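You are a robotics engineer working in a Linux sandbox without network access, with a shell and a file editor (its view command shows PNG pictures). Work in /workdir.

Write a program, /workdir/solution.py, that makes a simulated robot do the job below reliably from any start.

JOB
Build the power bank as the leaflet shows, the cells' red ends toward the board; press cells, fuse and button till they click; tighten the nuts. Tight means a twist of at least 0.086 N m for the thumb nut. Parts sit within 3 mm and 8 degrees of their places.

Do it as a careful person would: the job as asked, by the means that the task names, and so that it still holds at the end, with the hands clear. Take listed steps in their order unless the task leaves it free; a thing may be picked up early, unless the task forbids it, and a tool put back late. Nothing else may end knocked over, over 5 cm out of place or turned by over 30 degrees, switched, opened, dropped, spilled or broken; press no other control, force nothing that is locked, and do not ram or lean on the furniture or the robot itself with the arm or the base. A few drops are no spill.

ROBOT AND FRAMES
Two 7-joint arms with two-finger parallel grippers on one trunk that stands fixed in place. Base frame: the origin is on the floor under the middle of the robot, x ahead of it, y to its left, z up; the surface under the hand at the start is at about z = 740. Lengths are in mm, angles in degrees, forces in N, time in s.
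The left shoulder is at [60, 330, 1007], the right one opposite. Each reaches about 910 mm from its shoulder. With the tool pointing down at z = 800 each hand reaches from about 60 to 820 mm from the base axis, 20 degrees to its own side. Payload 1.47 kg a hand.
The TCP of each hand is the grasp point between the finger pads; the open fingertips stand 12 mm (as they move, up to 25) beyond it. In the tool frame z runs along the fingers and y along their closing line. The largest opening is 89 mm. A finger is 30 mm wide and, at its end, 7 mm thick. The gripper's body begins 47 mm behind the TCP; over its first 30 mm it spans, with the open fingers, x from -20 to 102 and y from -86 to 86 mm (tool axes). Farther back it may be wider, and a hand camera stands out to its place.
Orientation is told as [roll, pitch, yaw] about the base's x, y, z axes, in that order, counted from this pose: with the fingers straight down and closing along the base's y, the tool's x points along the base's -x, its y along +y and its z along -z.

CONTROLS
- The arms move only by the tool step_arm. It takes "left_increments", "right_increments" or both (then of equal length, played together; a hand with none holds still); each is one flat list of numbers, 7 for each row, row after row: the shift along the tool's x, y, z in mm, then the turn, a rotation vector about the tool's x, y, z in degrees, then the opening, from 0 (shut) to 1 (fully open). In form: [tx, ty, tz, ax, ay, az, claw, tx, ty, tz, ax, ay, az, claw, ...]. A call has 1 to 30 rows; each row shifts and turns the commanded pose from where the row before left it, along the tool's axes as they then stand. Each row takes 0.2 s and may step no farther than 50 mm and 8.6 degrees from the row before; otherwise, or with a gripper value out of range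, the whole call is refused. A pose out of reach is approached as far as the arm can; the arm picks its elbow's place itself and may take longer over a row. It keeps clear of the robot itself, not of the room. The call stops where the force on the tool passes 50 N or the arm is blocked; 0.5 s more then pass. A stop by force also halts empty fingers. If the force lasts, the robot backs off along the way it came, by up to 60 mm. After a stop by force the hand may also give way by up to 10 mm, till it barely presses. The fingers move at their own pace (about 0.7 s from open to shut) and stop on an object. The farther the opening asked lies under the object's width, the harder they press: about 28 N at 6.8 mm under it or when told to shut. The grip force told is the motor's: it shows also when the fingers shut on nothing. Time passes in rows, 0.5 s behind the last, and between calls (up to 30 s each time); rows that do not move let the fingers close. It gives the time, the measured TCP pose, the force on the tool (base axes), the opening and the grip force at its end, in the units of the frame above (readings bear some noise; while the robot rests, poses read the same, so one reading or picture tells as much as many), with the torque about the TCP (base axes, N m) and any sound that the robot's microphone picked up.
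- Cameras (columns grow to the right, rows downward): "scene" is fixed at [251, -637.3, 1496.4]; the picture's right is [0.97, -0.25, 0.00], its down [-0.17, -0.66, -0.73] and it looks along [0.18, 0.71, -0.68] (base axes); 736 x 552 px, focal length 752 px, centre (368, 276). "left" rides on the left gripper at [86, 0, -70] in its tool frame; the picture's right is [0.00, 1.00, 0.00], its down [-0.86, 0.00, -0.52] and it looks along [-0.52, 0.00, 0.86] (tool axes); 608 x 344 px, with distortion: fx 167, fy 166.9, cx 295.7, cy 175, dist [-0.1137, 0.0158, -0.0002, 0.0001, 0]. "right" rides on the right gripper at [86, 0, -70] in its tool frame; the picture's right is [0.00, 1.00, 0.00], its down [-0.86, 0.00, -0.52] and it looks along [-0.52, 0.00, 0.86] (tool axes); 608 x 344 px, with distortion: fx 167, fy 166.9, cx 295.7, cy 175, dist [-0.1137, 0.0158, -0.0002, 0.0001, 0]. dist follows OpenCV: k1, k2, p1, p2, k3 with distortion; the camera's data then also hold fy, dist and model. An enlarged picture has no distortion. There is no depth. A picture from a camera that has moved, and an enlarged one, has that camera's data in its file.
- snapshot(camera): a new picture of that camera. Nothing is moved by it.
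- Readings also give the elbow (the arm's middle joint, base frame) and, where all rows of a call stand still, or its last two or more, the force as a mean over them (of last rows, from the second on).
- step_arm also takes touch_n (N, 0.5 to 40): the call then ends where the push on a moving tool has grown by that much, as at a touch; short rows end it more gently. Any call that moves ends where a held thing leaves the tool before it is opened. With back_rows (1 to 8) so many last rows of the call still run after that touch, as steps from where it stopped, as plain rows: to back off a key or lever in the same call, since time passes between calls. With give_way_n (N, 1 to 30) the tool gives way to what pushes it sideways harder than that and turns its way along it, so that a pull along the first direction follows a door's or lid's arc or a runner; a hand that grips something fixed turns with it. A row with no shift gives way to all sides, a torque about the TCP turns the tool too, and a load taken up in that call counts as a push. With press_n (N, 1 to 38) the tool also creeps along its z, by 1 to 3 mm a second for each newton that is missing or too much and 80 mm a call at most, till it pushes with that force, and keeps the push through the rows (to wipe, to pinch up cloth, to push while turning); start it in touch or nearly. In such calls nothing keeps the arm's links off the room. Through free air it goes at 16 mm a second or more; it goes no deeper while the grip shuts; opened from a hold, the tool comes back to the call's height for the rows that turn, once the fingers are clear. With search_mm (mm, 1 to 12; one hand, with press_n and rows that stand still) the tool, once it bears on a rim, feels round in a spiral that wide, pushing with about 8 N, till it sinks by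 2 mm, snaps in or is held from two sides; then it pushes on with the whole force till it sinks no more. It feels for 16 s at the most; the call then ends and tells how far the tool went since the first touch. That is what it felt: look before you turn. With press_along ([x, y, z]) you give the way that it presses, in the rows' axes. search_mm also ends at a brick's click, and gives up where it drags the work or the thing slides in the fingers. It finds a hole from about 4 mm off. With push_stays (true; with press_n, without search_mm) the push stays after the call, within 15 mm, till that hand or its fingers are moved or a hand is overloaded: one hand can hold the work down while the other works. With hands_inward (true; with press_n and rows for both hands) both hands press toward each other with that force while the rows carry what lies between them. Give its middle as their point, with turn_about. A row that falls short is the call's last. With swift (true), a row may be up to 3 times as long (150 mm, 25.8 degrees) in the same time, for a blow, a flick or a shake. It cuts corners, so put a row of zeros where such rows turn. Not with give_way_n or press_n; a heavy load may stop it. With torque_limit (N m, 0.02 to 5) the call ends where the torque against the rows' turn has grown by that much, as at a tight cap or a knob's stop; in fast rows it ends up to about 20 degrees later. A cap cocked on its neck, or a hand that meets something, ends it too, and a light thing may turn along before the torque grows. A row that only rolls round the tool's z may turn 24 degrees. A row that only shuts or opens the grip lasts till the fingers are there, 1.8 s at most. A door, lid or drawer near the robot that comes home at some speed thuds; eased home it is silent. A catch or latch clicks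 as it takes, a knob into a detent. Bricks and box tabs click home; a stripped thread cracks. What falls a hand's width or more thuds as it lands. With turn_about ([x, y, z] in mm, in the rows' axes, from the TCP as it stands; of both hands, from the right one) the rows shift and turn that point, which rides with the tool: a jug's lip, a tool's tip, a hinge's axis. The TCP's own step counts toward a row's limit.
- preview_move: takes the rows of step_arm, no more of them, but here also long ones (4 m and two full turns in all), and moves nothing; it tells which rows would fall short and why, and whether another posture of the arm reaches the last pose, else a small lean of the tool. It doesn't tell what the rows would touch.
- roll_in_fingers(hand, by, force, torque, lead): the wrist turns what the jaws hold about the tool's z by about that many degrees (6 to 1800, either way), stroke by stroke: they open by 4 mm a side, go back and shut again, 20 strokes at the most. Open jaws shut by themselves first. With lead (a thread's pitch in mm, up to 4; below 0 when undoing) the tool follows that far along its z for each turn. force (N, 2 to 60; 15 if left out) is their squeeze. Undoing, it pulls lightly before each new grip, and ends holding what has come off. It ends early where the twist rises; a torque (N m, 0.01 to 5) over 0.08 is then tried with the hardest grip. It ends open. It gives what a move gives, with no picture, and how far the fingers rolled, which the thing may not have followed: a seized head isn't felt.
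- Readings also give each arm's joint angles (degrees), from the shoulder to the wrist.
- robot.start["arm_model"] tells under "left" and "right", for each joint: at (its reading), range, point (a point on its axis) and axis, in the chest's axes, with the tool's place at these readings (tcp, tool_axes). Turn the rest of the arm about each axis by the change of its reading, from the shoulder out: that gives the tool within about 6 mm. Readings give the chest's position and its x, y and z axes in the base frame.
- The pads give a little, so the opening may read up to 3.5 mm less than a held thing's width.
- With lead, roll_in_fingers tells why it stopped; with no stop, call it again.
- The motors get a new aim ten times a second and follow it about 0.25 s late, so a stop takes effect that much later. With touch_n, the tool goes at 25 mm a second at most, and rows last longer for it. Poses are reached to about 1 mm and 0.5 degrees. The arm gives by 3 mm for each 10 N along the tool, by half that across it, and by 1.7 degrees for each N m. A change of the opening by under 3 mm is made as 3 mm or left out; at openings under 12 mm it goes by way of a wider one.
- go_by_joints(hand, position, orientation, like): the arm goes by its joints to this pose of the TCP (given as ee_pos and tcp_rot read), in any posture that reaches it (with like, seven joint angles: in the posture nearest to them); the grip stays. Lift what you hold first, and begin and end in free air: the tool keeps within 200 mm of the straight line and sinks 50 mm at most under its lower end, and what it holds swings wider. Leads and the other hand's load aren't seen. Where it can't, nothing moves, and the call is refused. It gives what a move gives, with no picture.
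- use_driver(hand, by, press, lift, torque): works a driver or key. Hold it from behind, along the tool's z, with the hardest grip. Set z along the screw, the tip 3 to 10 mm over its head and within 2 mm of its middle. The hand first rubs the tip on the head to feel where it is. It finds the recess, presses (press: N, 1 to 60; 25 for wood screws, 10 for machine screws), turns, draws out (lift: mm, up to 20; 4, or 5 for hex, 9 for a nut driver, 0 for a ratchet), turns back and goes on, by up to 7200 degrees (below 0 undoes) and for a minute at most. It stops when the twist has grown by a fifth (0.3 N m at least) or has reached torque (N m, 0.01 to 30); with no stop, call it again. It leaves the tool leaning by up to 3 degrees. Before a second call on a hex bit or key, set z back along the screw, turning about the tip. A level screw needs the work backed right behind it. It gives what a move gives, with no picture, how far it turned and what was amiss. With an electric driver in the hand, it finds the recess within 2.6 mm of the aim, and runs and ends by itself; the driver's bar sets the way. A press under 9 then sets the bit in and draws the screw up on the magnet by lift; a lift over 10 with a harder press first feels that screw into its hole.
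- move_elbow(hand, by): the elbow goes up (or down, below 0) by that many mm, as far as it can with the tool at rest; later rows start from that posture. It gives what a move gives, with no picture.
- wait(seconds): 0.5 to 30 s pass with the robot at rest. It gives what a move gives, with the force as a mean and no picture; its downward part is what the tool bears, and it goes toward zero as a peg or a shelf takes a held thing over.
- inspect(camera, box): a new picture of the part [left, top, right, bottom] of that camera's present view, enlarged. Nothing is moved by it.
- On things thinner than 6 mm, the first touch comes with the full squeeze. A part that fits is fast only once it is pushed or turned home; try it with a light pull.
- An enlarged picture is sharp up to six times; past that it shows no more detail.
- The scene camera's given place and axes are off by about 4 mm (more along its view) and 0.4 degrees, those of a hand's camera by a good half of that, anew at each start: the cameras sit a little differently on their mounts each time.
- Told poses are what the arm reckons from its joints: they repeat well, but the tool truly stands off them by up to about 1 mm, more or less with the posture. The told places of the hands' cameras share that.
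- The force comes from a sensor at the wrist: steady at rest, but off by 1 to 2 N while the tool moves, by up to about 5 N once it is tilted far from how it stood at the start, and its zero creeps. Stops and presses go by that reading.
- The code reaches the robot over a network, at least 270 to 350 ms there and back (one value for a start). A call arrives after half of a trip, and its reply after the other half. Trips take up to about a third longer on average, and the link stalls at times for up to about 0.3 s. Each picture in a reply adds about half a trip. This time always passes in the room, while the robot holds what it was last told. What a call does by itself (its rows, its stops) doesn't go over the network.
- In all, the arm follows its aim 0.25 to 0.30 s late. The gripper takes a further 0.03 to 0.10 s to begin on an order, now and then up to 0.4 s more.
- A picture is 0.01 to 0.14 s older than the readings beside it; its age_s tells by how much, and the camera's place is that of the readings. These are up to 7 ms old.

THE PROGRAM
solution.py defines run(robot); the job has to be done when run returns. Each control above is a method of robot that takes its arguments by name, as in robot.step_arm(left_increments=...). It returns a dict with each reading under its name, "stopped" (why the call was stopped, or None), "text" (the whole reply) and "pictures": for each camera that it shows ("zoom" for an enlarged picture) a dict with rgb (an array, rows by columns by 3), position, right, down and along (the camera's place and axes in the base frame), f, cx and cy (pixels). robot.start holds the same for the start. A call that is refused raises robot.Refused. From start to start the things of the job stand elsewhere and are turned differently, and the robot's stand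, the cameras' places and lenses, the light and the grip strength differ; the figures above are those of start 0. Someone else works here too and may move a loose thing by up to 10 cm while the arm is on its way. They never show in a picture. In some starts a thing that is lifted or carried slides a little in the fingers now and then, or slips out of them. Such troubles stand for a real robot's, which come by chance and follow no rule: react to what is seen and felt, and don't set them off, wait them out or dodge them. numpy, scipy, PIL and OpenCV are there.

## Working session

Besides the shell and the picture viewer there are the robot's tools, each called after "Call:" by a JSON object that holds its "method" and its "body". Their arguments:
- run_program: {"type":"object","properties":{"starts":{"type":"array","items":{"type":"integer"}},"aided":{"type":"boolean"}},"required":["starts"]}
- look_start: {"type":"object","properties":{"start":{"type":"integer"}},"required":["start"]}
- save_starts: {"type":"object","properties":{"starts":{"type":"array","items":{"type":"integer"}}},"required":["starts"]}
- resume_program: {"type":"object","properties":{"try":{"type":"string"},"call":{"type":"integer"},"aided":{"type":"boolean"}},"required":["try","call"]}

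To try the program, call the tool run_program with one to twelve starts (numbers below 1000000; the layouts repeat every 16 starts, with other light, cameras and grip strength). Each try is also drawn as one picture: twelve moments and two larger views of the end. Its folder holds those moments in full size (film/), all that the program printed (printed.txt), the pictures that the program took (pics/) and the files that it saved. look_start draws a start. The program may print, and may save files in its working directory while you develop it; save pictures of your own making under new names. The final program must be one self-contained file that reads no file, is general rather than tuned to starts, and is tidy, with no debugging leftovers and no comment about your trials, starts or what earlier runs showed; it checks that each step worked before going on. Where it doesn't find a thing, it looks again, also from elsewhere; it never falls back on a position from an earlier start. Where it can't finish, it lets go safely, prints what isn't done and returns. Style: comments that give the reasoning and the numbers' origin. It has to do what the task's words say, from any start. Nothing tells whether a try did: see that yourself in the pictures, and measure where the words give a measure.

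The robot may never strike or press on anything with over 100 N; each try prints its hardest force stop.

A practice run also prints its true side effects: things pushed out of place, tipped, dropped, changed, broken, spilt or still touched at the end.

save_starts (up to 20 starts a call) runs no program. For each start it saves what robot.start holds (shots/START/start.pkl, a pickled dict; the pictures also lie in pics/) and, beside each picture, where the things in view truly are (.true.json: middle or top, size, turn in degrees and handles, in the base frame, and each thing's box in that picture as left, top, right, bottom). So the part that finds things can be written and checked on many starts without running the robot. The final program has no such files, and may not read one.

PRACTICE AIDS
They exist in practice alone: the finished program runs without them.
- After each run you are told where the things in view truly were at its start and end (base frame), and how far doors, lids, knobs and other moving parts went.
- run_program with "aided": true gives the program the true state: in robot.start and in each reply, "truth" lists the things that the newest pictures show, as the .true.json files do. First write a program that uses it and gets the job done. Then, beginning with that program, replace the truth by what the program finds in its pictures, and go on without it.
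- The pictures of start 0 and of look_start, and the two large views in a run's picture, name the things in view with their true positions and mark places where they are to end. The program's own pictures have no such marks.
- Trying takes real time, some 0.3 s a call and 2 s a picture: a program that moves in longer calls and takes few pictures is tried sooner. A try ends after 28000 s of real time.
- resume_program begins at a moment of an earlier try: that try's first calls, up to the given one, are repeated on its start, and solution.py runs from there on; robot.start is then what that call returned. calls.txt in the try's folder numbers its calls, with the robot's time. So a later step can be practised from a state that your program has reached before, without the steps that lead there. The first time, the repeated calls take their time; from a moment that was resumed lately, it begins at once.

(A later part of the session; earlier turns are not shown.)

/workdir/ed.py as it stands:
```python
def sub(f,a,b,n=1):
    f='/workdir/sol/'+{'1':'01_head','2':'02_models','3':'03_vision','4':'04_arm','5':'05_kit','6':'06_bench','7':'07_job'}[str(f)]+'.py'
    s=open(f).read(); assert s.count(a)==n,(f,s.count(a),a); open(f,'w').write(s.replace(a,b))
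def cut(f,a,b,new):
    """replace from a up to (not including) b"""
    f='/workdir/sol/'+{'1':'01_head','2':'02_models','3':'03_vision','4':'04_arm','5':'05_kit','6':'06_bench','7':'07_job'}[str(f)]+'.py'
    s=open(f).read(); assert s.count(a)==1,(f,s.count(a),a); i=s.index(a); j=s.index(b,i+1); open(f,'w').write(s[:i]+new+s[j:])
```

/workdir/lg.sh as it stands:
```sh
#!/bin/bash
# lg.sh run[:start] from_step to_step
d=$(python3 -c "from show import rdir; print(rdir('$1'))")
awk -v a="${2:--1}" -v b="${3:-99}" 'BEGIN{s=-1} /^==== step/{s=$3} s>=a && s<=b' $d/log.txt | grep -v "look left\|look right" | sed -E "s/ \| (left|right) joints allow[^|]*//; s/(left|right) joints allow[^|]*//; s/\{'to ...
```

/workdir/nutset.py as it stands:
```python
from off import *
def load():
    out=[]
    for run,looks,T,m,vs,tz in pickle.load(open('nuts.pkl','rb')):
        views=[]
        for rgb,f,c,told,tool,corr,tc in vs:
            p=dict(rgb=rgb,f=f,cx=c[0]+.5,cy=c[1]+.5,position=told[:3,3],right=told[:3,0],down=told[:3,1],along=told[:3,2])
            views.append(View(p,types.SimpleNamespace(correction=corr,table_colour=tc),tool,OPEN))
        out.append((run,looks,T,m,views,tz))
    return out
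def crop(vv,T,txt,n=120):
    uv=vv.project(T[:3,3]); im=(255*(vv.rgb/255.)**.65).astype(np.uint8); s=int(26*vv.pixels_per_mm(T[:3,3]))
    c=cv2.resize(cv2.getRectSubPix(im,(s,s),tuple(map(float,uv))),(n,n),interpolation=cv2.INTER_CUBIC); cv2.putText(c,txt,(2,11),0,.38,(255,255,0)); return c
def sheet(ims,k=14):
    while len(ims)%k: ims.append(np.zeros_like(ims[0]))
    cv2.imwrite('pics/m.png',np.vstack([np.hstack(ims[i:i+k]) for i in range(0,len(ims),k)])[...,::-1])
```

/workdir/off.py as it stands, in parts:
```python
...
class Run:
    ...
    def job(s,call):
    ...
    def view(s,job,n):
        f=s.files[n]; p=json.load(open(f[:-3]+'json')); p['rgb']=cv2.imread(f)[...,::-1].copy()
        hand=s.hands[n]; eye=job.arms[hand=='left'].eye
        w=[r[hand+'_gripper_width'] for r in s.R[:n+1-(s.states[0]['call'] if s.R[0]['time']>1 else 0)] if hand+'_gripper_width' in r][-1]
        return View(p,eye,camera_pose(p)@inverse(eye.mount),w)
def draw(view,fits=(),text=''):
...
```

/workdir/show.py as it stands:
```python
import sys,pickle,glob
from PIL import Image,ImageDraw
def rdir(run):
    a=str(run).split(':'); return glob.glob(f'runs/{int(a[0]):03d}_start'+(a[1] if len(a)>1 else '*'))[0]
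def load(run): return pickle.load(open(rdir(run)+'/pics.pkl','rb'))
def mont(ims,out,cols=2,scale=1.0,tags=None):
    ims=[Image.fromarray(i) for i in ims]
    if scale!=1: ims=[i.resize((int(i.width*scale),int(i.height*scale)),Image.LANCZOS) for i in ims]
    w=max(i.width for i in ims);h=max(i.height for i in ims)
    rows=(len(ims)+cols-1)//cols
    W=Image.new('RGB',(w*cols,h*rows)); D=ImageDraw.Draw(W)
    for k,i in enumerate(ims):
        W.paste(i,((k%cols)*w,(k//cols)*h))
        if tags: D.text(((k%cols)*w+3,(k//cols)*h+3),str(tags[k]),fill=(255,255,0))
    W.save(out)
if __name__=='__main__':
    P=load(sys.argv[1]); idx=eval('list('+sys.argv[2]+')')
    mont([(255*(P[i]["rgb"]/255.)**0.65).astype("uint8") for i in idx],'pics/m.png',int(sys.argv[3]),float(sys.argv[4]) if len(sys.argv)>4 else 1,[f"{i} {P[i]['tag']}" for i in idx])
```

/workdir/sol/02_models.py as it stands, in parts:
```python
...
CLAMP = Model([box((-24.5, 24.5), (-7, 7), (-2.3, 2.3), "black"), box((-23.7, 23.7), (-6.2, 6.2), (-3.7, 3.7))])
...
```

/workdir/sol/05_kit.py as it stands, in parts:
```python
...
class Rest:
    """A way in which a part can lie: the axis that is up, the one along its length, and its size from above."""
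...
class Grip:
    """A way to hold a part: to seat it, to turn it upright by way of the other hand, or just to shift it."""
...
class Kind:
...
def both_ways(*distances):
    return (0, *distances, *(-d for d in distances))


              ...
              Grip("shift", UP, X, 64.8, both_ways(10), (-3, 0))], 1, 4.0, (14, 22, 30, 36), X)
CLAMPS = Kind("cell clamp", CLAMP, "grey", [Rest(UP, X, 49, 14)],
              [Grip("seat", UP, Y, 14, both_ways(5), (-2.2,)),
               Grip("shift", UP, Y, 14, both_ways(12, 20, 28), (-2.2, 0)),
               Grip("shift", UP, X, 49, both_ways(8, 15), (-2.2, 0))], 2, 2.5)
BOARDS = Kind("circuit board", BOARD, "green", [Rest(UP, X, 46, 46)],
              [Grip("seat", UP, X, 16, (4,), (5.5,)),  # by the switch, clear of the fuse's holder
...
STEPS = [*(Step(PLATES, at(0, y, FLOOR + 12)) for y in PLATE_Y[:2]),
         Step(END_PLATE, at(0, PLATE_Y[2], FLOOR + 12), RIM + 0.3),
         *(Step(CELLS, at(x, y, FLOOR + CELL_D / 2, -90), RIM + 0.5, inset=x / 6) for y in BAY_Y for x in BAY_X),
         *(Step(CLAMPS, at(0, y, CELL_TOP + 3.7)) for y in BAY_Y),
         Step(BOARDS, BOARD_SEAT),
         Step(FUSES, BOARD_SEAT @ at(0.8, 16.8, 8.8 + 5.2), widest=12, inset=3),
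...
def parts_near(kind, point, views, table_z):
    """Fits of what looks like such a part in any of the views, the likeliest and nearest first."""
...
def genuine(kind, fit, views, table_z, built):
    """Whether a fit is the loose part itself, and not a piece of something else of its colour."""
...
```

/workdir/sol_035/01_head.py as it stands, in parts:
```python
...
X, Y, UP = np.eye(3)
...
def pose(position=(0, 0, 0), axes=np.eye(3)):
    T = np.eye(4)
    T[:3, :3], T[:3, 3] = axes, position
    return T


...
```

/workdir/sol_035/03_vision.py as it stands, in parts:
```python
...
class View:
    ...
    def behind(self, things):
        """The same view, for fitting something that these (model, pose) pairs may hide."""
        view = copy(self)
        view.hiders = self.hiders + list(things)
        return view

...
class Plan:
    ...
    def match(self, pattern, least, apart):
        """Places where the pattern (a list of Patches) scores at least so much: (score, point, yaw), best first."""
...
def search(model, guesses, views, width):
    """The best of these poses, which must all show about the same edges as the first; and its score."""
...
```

```bash
cd /workdir && cat > t48.py <<'EOF'
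import re,glob,numpy as np
for d in sorted(glob.glob('runs/03[013456]_start*')+glob.glob('runs/029_start*')):
    try: L=[l for l in open(d+'/log.txt')]
    except: continue
    kind=None; nsb=0
    for i,l in enumerate(L):
        m=re.match(r'==== step \d+ (.*) call',l)
        if m: kind=m[1]; nsb=0
        if 'SETBACK' in l:
            nsb+=1
            if ('did not close' in l or 'no longer' in l) and nsb<=2:
                pre=[x for x in L[:i] if '@ spot' in x or ('@ measure' in x and 'did not' in l)][-1]; a=np.array(re.search(r'\[([^\]]*)\]',pre)[1].split(),float)
                pl=[x for x in L[:i] if '@ plan' in x][-1].split()
                w=re.search(r' w ([\d.]+)',L[i-2]) if 'did not' in l else None
                j=next((j for j in range(i,len(L)) if '@ plan' in L[j]),None)
                if j is None: continue
                b=np.array(re.search(r'\[([^\]]*)\]',[x for x in L[i:j] if '@ spot' in x][-1])[1].split(),float)
                v=b[:2]-a[:2]
                print(d[5:],kind,nsb,l.split('SETBACK')[1].strip()[:22],pl[3],'w',w and w[1],'moved %.0f'%np.hypot(*v),'dir %.0f'%np.degrees(np.arctan2(v[1],v[0])),'yaw',re.search(r'\] (-?[\d.]+)',' '.join(pl))[1],'z %.1f'%a[2])
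EOF
python3 t48.py
```

```text
029_start32 thumb nut 2 it is no longer where  seat w None moved 1 dir -33 yaw 119.8 z 745.3
029_start33 cell 1 it is no longer where  seat w None moved 0 dir 119 yaw -100.07 z 748.2
029_start38 fuse 1 the fingers did not cl shift w 0.0 moved 4 dir -15 yaw -115.57 z 742.0
029_start42 cell 1 the fingers did not cl shift w 0.0 moved 77 dir -79 yaw -9.81 z 749.1
029_start42 cell 2 it is no longer where  shift w None moved 1 dir 174 yaw 81.08 z 749.1
030_start28 fuse 1 the fingers did not cl shift w 1.1 moved 86 dir 119 yaw 37.1 z 742.8
030_start33 thumb nut 1 the fingers did not cl turn w 0.0 moved 68 dir 70 yaw -162.12 z 745.5
030_start34 fuse 1 the fingers did not cl turn w 0.0 moved 68 dir 23 yaw -89.86 z 741.9
030_start38 fuse 1 the fingers did not cl shift w 0.0 moved 11 dir -21 yaw -115.55 z 742.0
030_start38 fuse 2 the fingers did not cl shift w 0.0 moved 10 dir -22 yaw -114.81 z 741.4
030_start42 fuse 1 the fingers did not cl shift w 0.0 moved 17 dir 39 yaw -35.27 z 742.8
031_start39 fuse 2 it is no longer where  shift w None moved 1 dir 152 yaw 179.02 z 777.2
033_start29 contact plate 2 the fingers did not cl turn w 0.0 moved 14 dir -78 yaw 7.35 z 742.1
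033_start37 contact plate 2 the fingers did not cl shift w 0.0 moved 17 dir 92 yaw 165.81 z 741.6
033_start39 contact plate 2 the fingers did not cl shift w 0.0 moved 14 dir -83 yaw 179.61 z 741.3
034_start48 cell clamp 1 the fingers did not cl shift w 0.0 moved 2 dir 132 yaw -116.4 z 743.3
034_start49 cell clamp 1 the fingers did not cl seat w 0.0 moved 78 dir -88 yaw 96.42 z 743.2
034_start50 cell clamp 1 the fingers did not cl seat w 0.0 moved 90 dir 11 yaw 77.47 z 743.7
034_start52 contact plate 1 the fingers did not cl seat w 0.0 moved 1 dir -104 yaw 179.99 z 755.2
034_start59 thumb nut 1 the fingers did not cl seat w 0.0 moved 76 dir 67 yaw -106.7 z 745.4
035_start60 cell 1 it is no longer where  seat w None moved 69 dir -46 yaw -84.69 z 749.0
035_start62 button cap 1 the fingers did not cl turn w 0.0 moved 102 dir -18 yaw -102.88 z 746.6
036_start48 cell clamp 1 the fingers did not cl shift w 0.0 moved 2 dir -1 yaw -116.39 z 743.3
036_start49 button cap 2 the fingers did not cl turn w 0.0 moved 102 dir 98 yaw 171.31 z 745.9
036_start50 button cap 2 the fingers did not cl shift w 18.4 moved 5 dir -78 yaw 64.4 z 746.1
036_start54 cell clamp 2 the fingers did not cl seat w 7.6 moved 2 dir 99 yaw 162.73 z 744.0
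036_start58 button cap 1 the fingers did not cl shift w 0.0 moved 79 dir -144 yaw 142.71 z 746.4
036_start60 button cap 1 the fingers did not cl shift w 0.0 moved 53 dir -135 yaw 89.47 z 746.2
036_start63 cell 1 it is no longer where  seat w None moved 63 dir -8 yaw -141.18 z 748.9
```

```bash
cd /workdir && python3 - <<'EOF'
from ed import *
cut(5,'CLAMPS = Kind(','BOARDS = Kind(','''CLAMPS = Kind("cell clamp", CLAMP, "grey", [Rest(UP, X, 49, 14), Rest(Y, X, 49, 7.4)],
              [Grip("seat", UP, Y, 14, both_ways(5), (-2.2,)),
               Grip("shift", UP, Y, 14, both_ways(12, 20, 26), (-2.2, 0)),
               Grip("shift", UP, X, 49, both_ways(8, 15), (-2.2, 0)),
               # It is so long that the other hand fits between the fingers that hold its ends.
               Grip("turn", Y, X, 49, (-11,), (-3, 1), Grip("seat", UP, Y, 14, (0,), (-2.2,))),
               Grip("shift", Y, UP, 7.4, both_ways(12, 20, 26), (-3, 1))], 2, 2.5)
''')
EOF
W=150 ./lg.sh 36:48 4 4 | grep -v "^#" | head -40; grep -n "look" runs/036_start48/log.txt | wc -l; cat t28.py | head -40
```

```text
==== step 4 cell clamp call 209 t483.9 cpu 103
  @ spot cell clamp [467.79 179.23 743.01  -0.01   0.    63.58] 0.55 [d058]
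  @ spot cell clamp [467.79 179.23 743.01  -0.01   0.    63.58] 0.55 [d059]
  @ plan right shift 5.61 58.0 [481.22 172.56 763.8 ] 153.58 [d060]
  @ measure [467.77 179.33 743.28  -0.18  -0.1   63.59] [467.73 179.36 743.25  -0.21  -0.11  63.61] 0.65 0.73 [d061]
  @ plan right shift 5.73 23.0 [476.53 197.32 768.46] -116.39 [d062]
  @ measure [467.85 179.32 742.99  -0.05   0.06  63.58] [467.85 179.32 742.98  -0.06   0.07  63.58] 0.76 0.84 [d063]
  @ plan right shift 5.57 58.0 [481.29 172.67 763.78] 153.58 [d064]
  @ measure [467.7  179.29 743.33  -0.16  -0.07  63.58] [467.66 179.31 743.3   -0.18  -0.08  63.61] 0.75 0.72 [d065]
  @ plan right shift 5.73 23.0 [476.48 197.27 768.5 ] -116.39 [d066]
  @ SETBACK the fingers did not close on it as they should 
  @ spot cell clamp [ 469.36  179.27  743.33    0.01   -0.01 -116.42] 0.56 [d067]
  @ spot cell clamp [ 469.36  179.27  743.33    0.01   -0.01 -116.42] 0.56 [d068]
  @ plan right shift 5.21 58.0 [482.79 172.6  764.12] 153.58 [d069]
  @ measure [ 469.35  179.31  743.27    0.12   -0.17 -116.35] [ 469.33  179.32  743.25    0.13   -0.19 -116.33] 0.65 0.72 [d070]
  @ plan right shift 5.21 58.0 [482.71 172.69 764.09] 153.67 [d071]
INJECTED DROP cell clamp lift [483.37 173.26 805.8 ]
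  @ SETBACK it slipped out of the fingers 
  @ spot cell clamp [490.58 168.79 743.24   0.    -0.    59.35] 0.29 [d072]
  @ spot cell clamp [490.58 168.79 743.24   0.    -0.    59.35] 0.29 [d073]
  @ spot cell clamp [522.22 129.3  752.18  -0.     0.01   0.04] 0.41 [d074]
  @ spot cell clamp [522.22 129.3  752.18  -0.     0.01   0.04] 0.41 [d075]
  @ spot cell clamp [420.71 143.49 749.06  -3.42  -6.17  84.89] 0.76 [d076]
  @ spot cell clamp [420.71 143.49 749.06  -3.42  -6.17  84.89] 0.76 [d077]
  @ spot cell clamp [424.96 144.02 759.76 -11.11  -1.13  89.43] 0.8 [d078]
  @ spot cell clamp [424.96 144.02 759.76 -11.11  -1.13  89.43] 0.8 [d079]
  @ spot cell clamp [522.73 129.13 751.73   0.    -0.    -0.02] 0.46 [d080]
  @ spot cell clamp [522.73 129.13 751.73   0.    -0.    -0.02] 0.46 [d081]
  @ spot cell clamp [515.43 129.14 751.72   0.    -0.01  -0.08] 0.37 [d082]
  @ spot cell clamp [515.43 129.14 751.72   0.    -0.01  -0.08] 0.37 [d083]
  @ spot cell clamp [532.1  129.12 751.73   0.    -0.   179.97] 0.37 [d084]
  @ spot cell clamp [532.1  129.12 751.73   0.    -0.   179.97] 0.37 [d085]
  @ spot cell clamp [ 489.4   170.78  743.76    0.02   -0.02 -120.91] 0.41 [d086]
  @ spot cell clamp [ 489.4   170.78  743.76    0.02   -0.02 -120.91] 0.41 [d087]
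  @ spot cell clamp [490.65 168.89 743.6    0.    -0.01  57.84] 0.27 [d088]
  @ spot cell clamp [490.65 168.89 743.6    0.    -0.01  57.84] 0.27 [d089]
  @ spot cell clamp [523.81 128.67 750.99  -0.    -0.01  -0.03] 0.45 [d090]
  @ spot cell clamp [523.81 128.67 750.99  -0.    -0.01  -0.03] 0.45 [d091]
  @ spot cell clamp [515.28 126.34 743.82   0.01  -0.01  -0.03] 0.29 [d092]
  @ spot cell clamp [515.28 126.34 743.82   0.01  -0.01  -0.03] 0.29 [d093]
167
from nutset import *
ims=[]
sel=[int(a) for a in sys.argv[1:]]
for i,(run,looks,T,m,views,tz) in enumerate(load()):
    if sel and i not in sel: continue
    if T[2,3]-tz>30 or i in (5,6,8,17,18,19,20,21): continue
    t=time.time(); fit=next(parts_near(NUTS,T[:3,3],views,tz),None)
    if fit is None: print(i,'none'); continue
    print(i,run,'old z%.0f %.2f'%(T[2,2],m),'new z%.1f %.2f'%(fit.pose[2,2],fit.match),'h %.1f'%(fit.pose[2,3]-tz),'yaw %.0f %.0f'%(bearing(T[:3,2]),bearing(fit.pose[:3,2])),'%.1fs'%(time.time()-t))
```

```bash
cd /workdir && cat > t49.py <<'EOF'
from off import *
# replays every two-view look of the clamp steps with the present code
def pairs(r,kindname):
    looks=[]; cur=None; out=[]; done=set()
    for l in r.log:
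        m=re.match(r'==== step (\d+) (.*) call (\d+)',l)
        if m: cur=m[2]; call=int(m[3])
        m=re.match(r'#(\d+) look',l)
        if m: looks.append(int(m[1]))
        m=re.match(r'\s+@ spot '+kindname+r' \[([^\]]*)\] ([\d.]+)',l)
        if m and cur==kindname and looks[-1] not in done:
            done.add(looks[-1]); out.append((call,looks[-2:],np.array(m[1].split(),float),float(m[2])))
    return out
if __name__=='__main__':
  ims=[]
  for name in sys.argv[1:]:
    r=Run(name); job=None; lastcall=None
    for call,ns,v,m in pairs(r,'cell clamp')[:7]:
        if call!=lastcall: job=r.job(call); lastcall=call
        if name.startswith('36'): job.done=[STEPS[i] for i in (0,1,3,4)]
        views=[r.view(job,n) for n in ns]; arm=views[0].eye.arm
        built=job.built(arm); seen=[x.behind(built) for x in views]; t=time.time()
        res=[]
        for fit in parts_near(CLAMPS,v[:3],seen,arm.table_z):
            g=genuine(CLAMPS,fit,seen,arm.table_z,built)
            res.append(f"{fit.pose[:3,3].round()} {'flat' if abs(fit.pose[2,2])>.7 else 'SIDE'} {fit.match:.2f} {'OK' if g else '-'}")
            if g:
                if abs(fit.pose[2,2])<.7: ims+=[draw(x,[(CLAMP,fit.pose)],f'{name} {ns}') for x in seen]
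                break
        print(name,ns,'old',v[:3].round(),m,'| new',' ; '.join(res),'%.1fs'%(time.time()-t),flush=True)
  if ims:
    ims=ims[:9]
    while len(ims)%3: ims.append(ims[0]*0)
    cv2.imwrite(f'pics/m{sys.argv[1][:2]}.png',np.vstack([np.hstack(ims[i:i+3]) for i in range(0,len(ims),3)])[...,::-1])
EOF
(python3 t49.py 36:{48,58,54,49,50,51,53,60,61,63} > /tmp/a.txt 2>&1 &  python3 t49.py 35:{51,57,60,62,64,65,70,71,77,79} > /tmp/b.txt 2>&1; wait); cat /tmp/a.txt /tmp/b.txt | cut -c1-220
```

```text
36:48 [211, 213] old [468. 179. 743.] 0.55 | new [468. 179. 743.] flat 0.55 OK 3.5s
36:48 [228, 230] old [469. 179. 743.] 0.56 | new [469. 179. 743.] flat 0.56 OK 3.5s
36:48 [241, 243] old [491. 169. 743.] 0.29 | new [488. 171. 747.] SIDE 0.64 OK 3.5s
36:48 [256, 258] old [523. 129. 752.] 0.46 | new [524. 129. 752.] flat 0.48 - ; [489. 171. 747.] SIDE 0.88 OK 5.2s
36:48 [260, 262] old [491. 169. 744.] 0.27 | new [489. 171. 747.] SIDE 0.84 OK 3.0s
36:48 [274, 276] old [290.  -7. 744.] 0.24 | new [291. -10. 747.] SIDE 0.81 OK 3.1s
36:48 [289, 291] old [291. -13. 751.] 0.36 | new [291. -10. 747.] SIDE 0.83 OK 3.7s
36:58 [162, 164] old [440. 132. 744.] 0.66 | new [440. 132. 744.] flat 0.67 OK 3.1s
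36:58 [174, 176] old [489.  48. 744.] 0.39 | new [486.  75. 747.] SIDE 0.69 - ; [486.  29. 747.] SIDE 0.89 - ; [459. 108. 747.] SIDE 0.81 OK 4.9s
36:58 [178, 180] old [462. 108. 750.] 0.33 | new [459. 108. 747.] SIDE 0.74 OK 3.6s
36:58 [192, 194] old [409. -80. 744.] 0.27 | new [406. -80. 747.] SIDE 0.70 OK 3.2s
36:58 [207, 209] old [537. -12. 761.] 0.33 | new [534. -14. 765.] SIDE 0.38 - ; [532.   1. 762.] SIDE 0.32 - ; [480. -16. 762.] SIDE 0.49 - ; [481.   8. 764.] SIDE 0.38 - 4.5s
36:58 [211, 213] old [492. -17. 744.] 0.0 | new [487. -10. 753.] SIDE 0.77 - ; [474.  -6. 746.] flat 0.48 - ; [486.  15. 747.] SIDE 0.47 - ; [534. -14. 765.] SIDE 0.46 - 4.7s
36:58 [220, 222] old [474.  -7. 746.] 0.61 | new [485. -11. 767.] SIDE 0.48 - ; [484. -11. 771.] SIDE 0.35 - ; [485.  13. 767.] SIDE 0.52 - ; [483. -47. 770.] SIDE 0.30 - 4.2s
36:54 [184, 186] old [490. 123. 744.] 0.74 | new [490. 123. 744.] flat 0.74 OK 3.2s
36:54 [196, 198] old [539. -15. 744.] 0.47 | new [539. -13. 771.] SIDE 0.35 - ; [538. -12. 774.] SIDE 0.37 - ; [538.  10. 774.] SIDE 0.25 - ; [585. -16. 744.] flat 0.00 - 5.6s
36:54 [211, 213] old [486.  72. 744.] 0.39 | new [486.  72. 744.] flat 0.38 OK 3.7s
36:54 [222, 224] old [486.  75. 744.] 0.33 | new [486.  73. 747.] SIDE 0.78 OK 4.0s
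36:54 [237, 239] old [486.  74. 753.] 0.45 | new [486.  73. 748.] SIDE 0.33 - ; [479.  75. 747.] SIDE 0.25 - ; [536.  97. 748.] SIDE 0.26 - ; [552.  78. 744.] flat 0.33 - 5.1s
36:54 [246, 248] old [487.  82. 744.] 0.57 | new [487.  83. 744.] flat 0.57 OK 3.0s
36:54 [250, 252] old [487.  83. 744.] 0.62 | new [487.  83. 744.] flat 0.62 OK 2.7s
36:49 [162, 164] old [ 468. -258.  743.] 0.65 | new [ 468. -258.  743.] flat 0.65 OK 3.0s
36:49 [174, 176] old [ 487. -250.  743.] 0.7 | new [ 487. -250.  743.] flat 0.70 OK 3.8s
36:49 [178, 180] old [ 487. -249.  743.] 0.66 | new [ 487. -249.  743.] flat 0.66 OK 3.3s
36:50 [178, 180] old [ 368. -190.  743.] 0.76 | new [ 368. -190.  743.] flat 0.76 OK 2.8s
36:50 [190, 192] old [447. -92. 743.] 0.82 | new [447. -92. 743.] flat 0.82 OK 3.0s
36:50 [194, 196] old [446. -92. 743.] 0.8 | new [446. -92. 743.] flat 0.80 OK 3.4s
36:50 [208, 210] old [ 440. -181.  743.] 0.82 | new [ 440. -181.  743.] flat 0.82 OK 3.8s
36:51 [199, 201] old [ 591. -187.  744.] 0.62 | new [ 591. -187.  744.] flat 0.62 OK 3.3s
36:51 [211, 213] old [ 522. -107.  763.] 0.68 | new [ 522. -107.  763.] flat 0.68 OK 3.2s
36:51 [215, 217] old [ 522. -108.  763.] 0.63 | new [ 522. -108.  763.] flat 0.63 OK 3.3s
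36:53 [181, 183] old [587.  70. 744.] 0.63 | new [587.  70. 744.] flat 0.63 OK 2.7s
36:53 [194, 196] old [587.  69. 743.] 0.62 | new [587.  69. 743.] flat 0.62 OK 2.9s
36:60 [201, 203] old [598.  10. 744.] 0.71 | new [598.  10. 744.] flat 0.71 OK 3.4s
36:60 [213, 215] old [582.  -1. 744.] 0.66 | new [582.  -1. 744.] flat 0.66 OK 3.4s
36:60 [217, 219] old [582.  -1. 744.] 0.65 | new [582.  -1. 744.] flat 0.64 OK 3.4s
36:61 [156, 158] old [621.  83. 745.] 0.65 | new [621.  83. 745.] flat 0.65 OK 2.9s
36:61 [168, 170] old [619.  82. 744.] 0.67 | new [619.  82. 744.] flat 0.67 OK 3.0s
36:61 [182, 184] old [ 391. -161.  744.] 0.6 | new [ 391. -160.  744.] flat 0.60 OK 2.8s
36:63 [181, 185] old [ 241. -119.  743.] 0.85 | new [ 241. -119.  743.] flat 0.85 OK 2.9s
36:63 [195, 197] old [289. -15. 743.] 0.69 | new [289. -15. 743.] flat 0.69 OK 3.2s
36:63 [199, 201] old [290. -15. 743.] 0.84 | new [290. -15. 743.] flat 0.85 OK 3.0s
35:51 [225, 227] old [ 591. -187.  744.] 0.54 | new [ 591. -187.  744.] flat 0.54 OK 4.2s
35:51 [244, 246] old [523.  28. 752.] 0.31 | new [522.  28. 752.] flat 0.28 - ; [530.  28. 752.] flat 0.26 - ; [515.  28. 751.] flat 0.26 - 6.0s
35:51 [259, 261] old [523.  30. 752.] 0.43 | new [523.  30. 752.] flat 0.44 - ; [516.  30. 752.] flat 0.36 - ; [528.  30. 752.] flat 0.45 - ; [526. -13. 743.] flat 0.08 - 5.8s
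35:51 [264, 266] old [223. 167. 743.] 0.58 | new [223. 167. 743.] flat 0.58 OK 2.9s
35:57 [243, 245] old [654.  16. 744.] 0.67 | new [654.  16. 744.] flat 0.67 OK 3.5s
35:57 [248, 250] old [655.  15. 744.] 0.71 | new [655.  15. 744.] flat 0.71 OK 4.0s
35:57 [263, 265] old [ 431. -129.  744.] 0.6 | new [ 431. -129.  744.] flat 0.60 OK 3.2s
35:57 [282, 284] old [379.  10. 744.] 0.82 | new [379.  10. 744.] flat 0.82 OK 2.9s
35:60 [238, 240] old [598.  11. 744.] 0.69 | new [598.  11. 744.] flat 0.69 OK 3.1s
35:60 [257, 259] old [ 379. -204.  744.] 0.64 | new [ 379. -204.  744.] flat 0.64 OK 3.0s
35:62 [255, 257] old [659. -76. 744.] 0.65 | new [659. -76. 744.] flat 0.64 OK 3.4s
35:62 [275, 277] old [ 334. -158.  744.] 0.78 | new [ 334. -158.  744.] flat 0.78 OK 3.1s
35:64 [260, 262] old [467. 179. 744.] 0.59 | new [467. 179. 744.] flat 0.59 OK 2.9s
35:64 [274, 276] old [311. -31. 744.] 0.69 | new [311. -31. 744.] flat 0.69 OK 3.2s
35:64 [293, 295] old [522. 129. 752.] 0.37 | new [522. 129. 752.] flat 0.37 - ; [517. 129. 752.] flat 0.34 - ; [533. 129. 752.] flat 0.30 - ; [496. 100. 749.] SIDE 0.21 - 7.3s
35:64 [308, 310] old [522. 129. 751.] 0.46 | new [522. 129. 751.] flat 0.45 - ; [514. 129. 751.] flat 0.34 - ; [531. 129. 751.] flat 0.33 - ; [517.  84. 744.] flat 0.08 - 6.3s
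35:64 [312, 314] old [ 498. -166.  743.] 0.74 | new [ 498. -166.  743.] flat 0.74 OK 3.1s
35:64 [326, 328] old [ 561. -110.  743.] 0.72 | new [ 561. -110.  743.] flat 0.72 OK 2.7s
35:65 [217, 219] old [ 469. -260.  744.] 0.76 | new [ 469. -260.  744.] flat 0.76 OK 2.7s
35:65 [242, 244] old [ 355. -194.  744.] 0.64 | new [ 355. -194.  744.] flat 0.64 OK 2.8s
35:70 [200, 202] old [460. -67. 744.] 0.64 | new [460. -67. 744.] flat 0.64 OK 3.2s
35:70 [224, 226] old [488. 122. 744.] 0.57 | new [489. 122. 744.] flat 0.59 OK 3.1s
35:71 [223, 225] old [390. 218. 744.] 0.75 | new [390. 218. 744.] flat 0.75 OK 3.6s
35:71 [242, 244] old [499. -90. 744.] 0.69 | new [499. -90. 744.] flat 0.69 OK 3.2s
35:71 [257, 259] old [ 541. -181.  744.] 0.59 | new [ 541. -181.  744.] flat 0.59 OK 2.8s
35:77 [253, 255] old [620.  83. 745.] 0.83 | new [620.  83. 745.] flat 0.83 OK 3.1s
35:77 [276, 278] old [487. -41. 745.] 0.69 | new [487. -41. 745.] flat 0.69 OK 3.0s
35:77 [290, 292] old [ 460. -180.  745.] 0.83 | new [ 460. -180.  745.] flat 0.83 OK 3.0s
35:79 [229, 231] old [ 241. -119.  743.] 0.78 | new [ 241. -119.  743.] flat 0.78 OK 2.9s
35:79 [248, 250] old [406. -83. 743.] 0.66 | new [406. -83. 743.] flat 0.66 OK 3.5s
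```

```bash
cd /workdir && ls && wc -l sol/* && cat build.py && cat ed.py && cp -r sol sol_036
```

```text
build.py
cal10.pkl
dev.py
devpart.py
dm.py
e1.py
e2.py
e3.py
e31.py
e32.py
e33.py
e34.py
e4.py
e5.py
ed.py
exp
fits.pkl
fl.sh
geo.py
he0.npy
lg.sh
looks.py
mont.py
nutrows.pkl
nuts.pkl
nutset.py
nutviews.pkl
o1.txt
o2.txt
off.py
pics
pl.sh
rp.py
runs
sb.sh
shots
show.py
sol
sol_029
sol_030
sol_031
sol_033
sol_034
sol_035
sol_final_031.py
solution.py
start0
t1.py
t10.py
t11.py
t12.py
t13.py
t14.py
t15.py
t16.py
t17.py
t18.py
t19.py
t2.py
t20.py
t21.py
t22.py
t23.py
t24.py
t25.py
t26.py
t27.py
t28.py
t29.py
t3.py
t30.py
t31.py
t32.py
t33.py
t34.py
t35.py
t36.py
t37.py
t4.py
t40.py
t41.py
t42.py
t43.py
t44.py
t45.py
t46.py
t47.py
t48.py
t49.py
t5.py
t6.py
t7.py
t8.py
t9.py
ver.sh
x30.py
x31.py
x32.py
x33.py
x36.py
   108 sol/01_head.py
   165 sol/02_models.py
   365 sol/03_vision.py
   216 sol/04_arm.py
   325 sol/05_kit.py
   100 sol/06_bench.py
   701 sol/07_job.py
  1980 total
"""build.py final | dev [stop=N] [resume=runs/x:step]"""
import sys,glob,re,pickle,os
src=''.join(open(f).read() for f in sorted(glob.glob('/workdir/sol/0*.py')))
opt=dict(a.split('=',1) for a in sys.argv[2:])
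if sys.argv[1]=='final':
    src=''.join(l for l in src.splitlines(True) if not l.rstrip().endswith('# dev'))
else:
    res=[]
    for item in opt.get('resume','').split(',') if 'resume' in opt else []:
        d,k=item.split(':'); f=open(d+'/state.pkl','rb')
        while True:
            st=pickle.load(f)
            if st['done']==int(k): break
        m=[re.search(r'call (\d+) t([\d.]+)',l) for l in open(d+'/log.txt') if l.startswith(f'==== step {k} ')][0]
        res.append((os.path.abspath(d),st['call'],float(m[2]),[a['aim'][:3,3].tolist() for a in st['arms']])); print('resume',d,'call',st['call'])
    src+=f"\nRESUMES={res!r}\nRESUME=None\nSTOP_AT={opt.get('stop')}\nMAX_SB={opt.get('sb',99)}\nT_MAX={opt.get('tmax',2400)}\nONLY=[{opt.get('only','')}]\nRUN_ID={int(__import__('time').time())}\n"+open('/workdir/devpart.py').read()
    if 'extra' in opt: src+='\n'+open(opt['extra']).read()
compile(src,'solution.py','exec'); open('/workdir/solution.py','w').write(src)
def sub(f,a,b,n=1):
    f='/workdir/sol/'+{'1':'01_head','2':'02_models','3':'03_vision','4':'04_arm','5':'05_kit','6':'06_bench','7':'07_job'}[str(f)]+'.py'
    s=open(f).read(); assert s.count(a)==n,(f,s.count(a),a); open(f,'w').write(s.replace(a,b))
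def cut(f,a,b,new):
    """replace from a up to (not including) b"""
    f='/workdir/sol/'+{'1':'01_head','2':'02_models','3':'03_vision','4':'04_arm','5':'05_kit','6':'06_bench','7':'07_job'}[str(f)]+'.py'
    s=open(f).read(); assert s.count(a)==1,(f,s.count(a),a); i=s.index(a); j=s.index(b,i+1); open(f,'w').write(s[:i]+new+s[j:])
```

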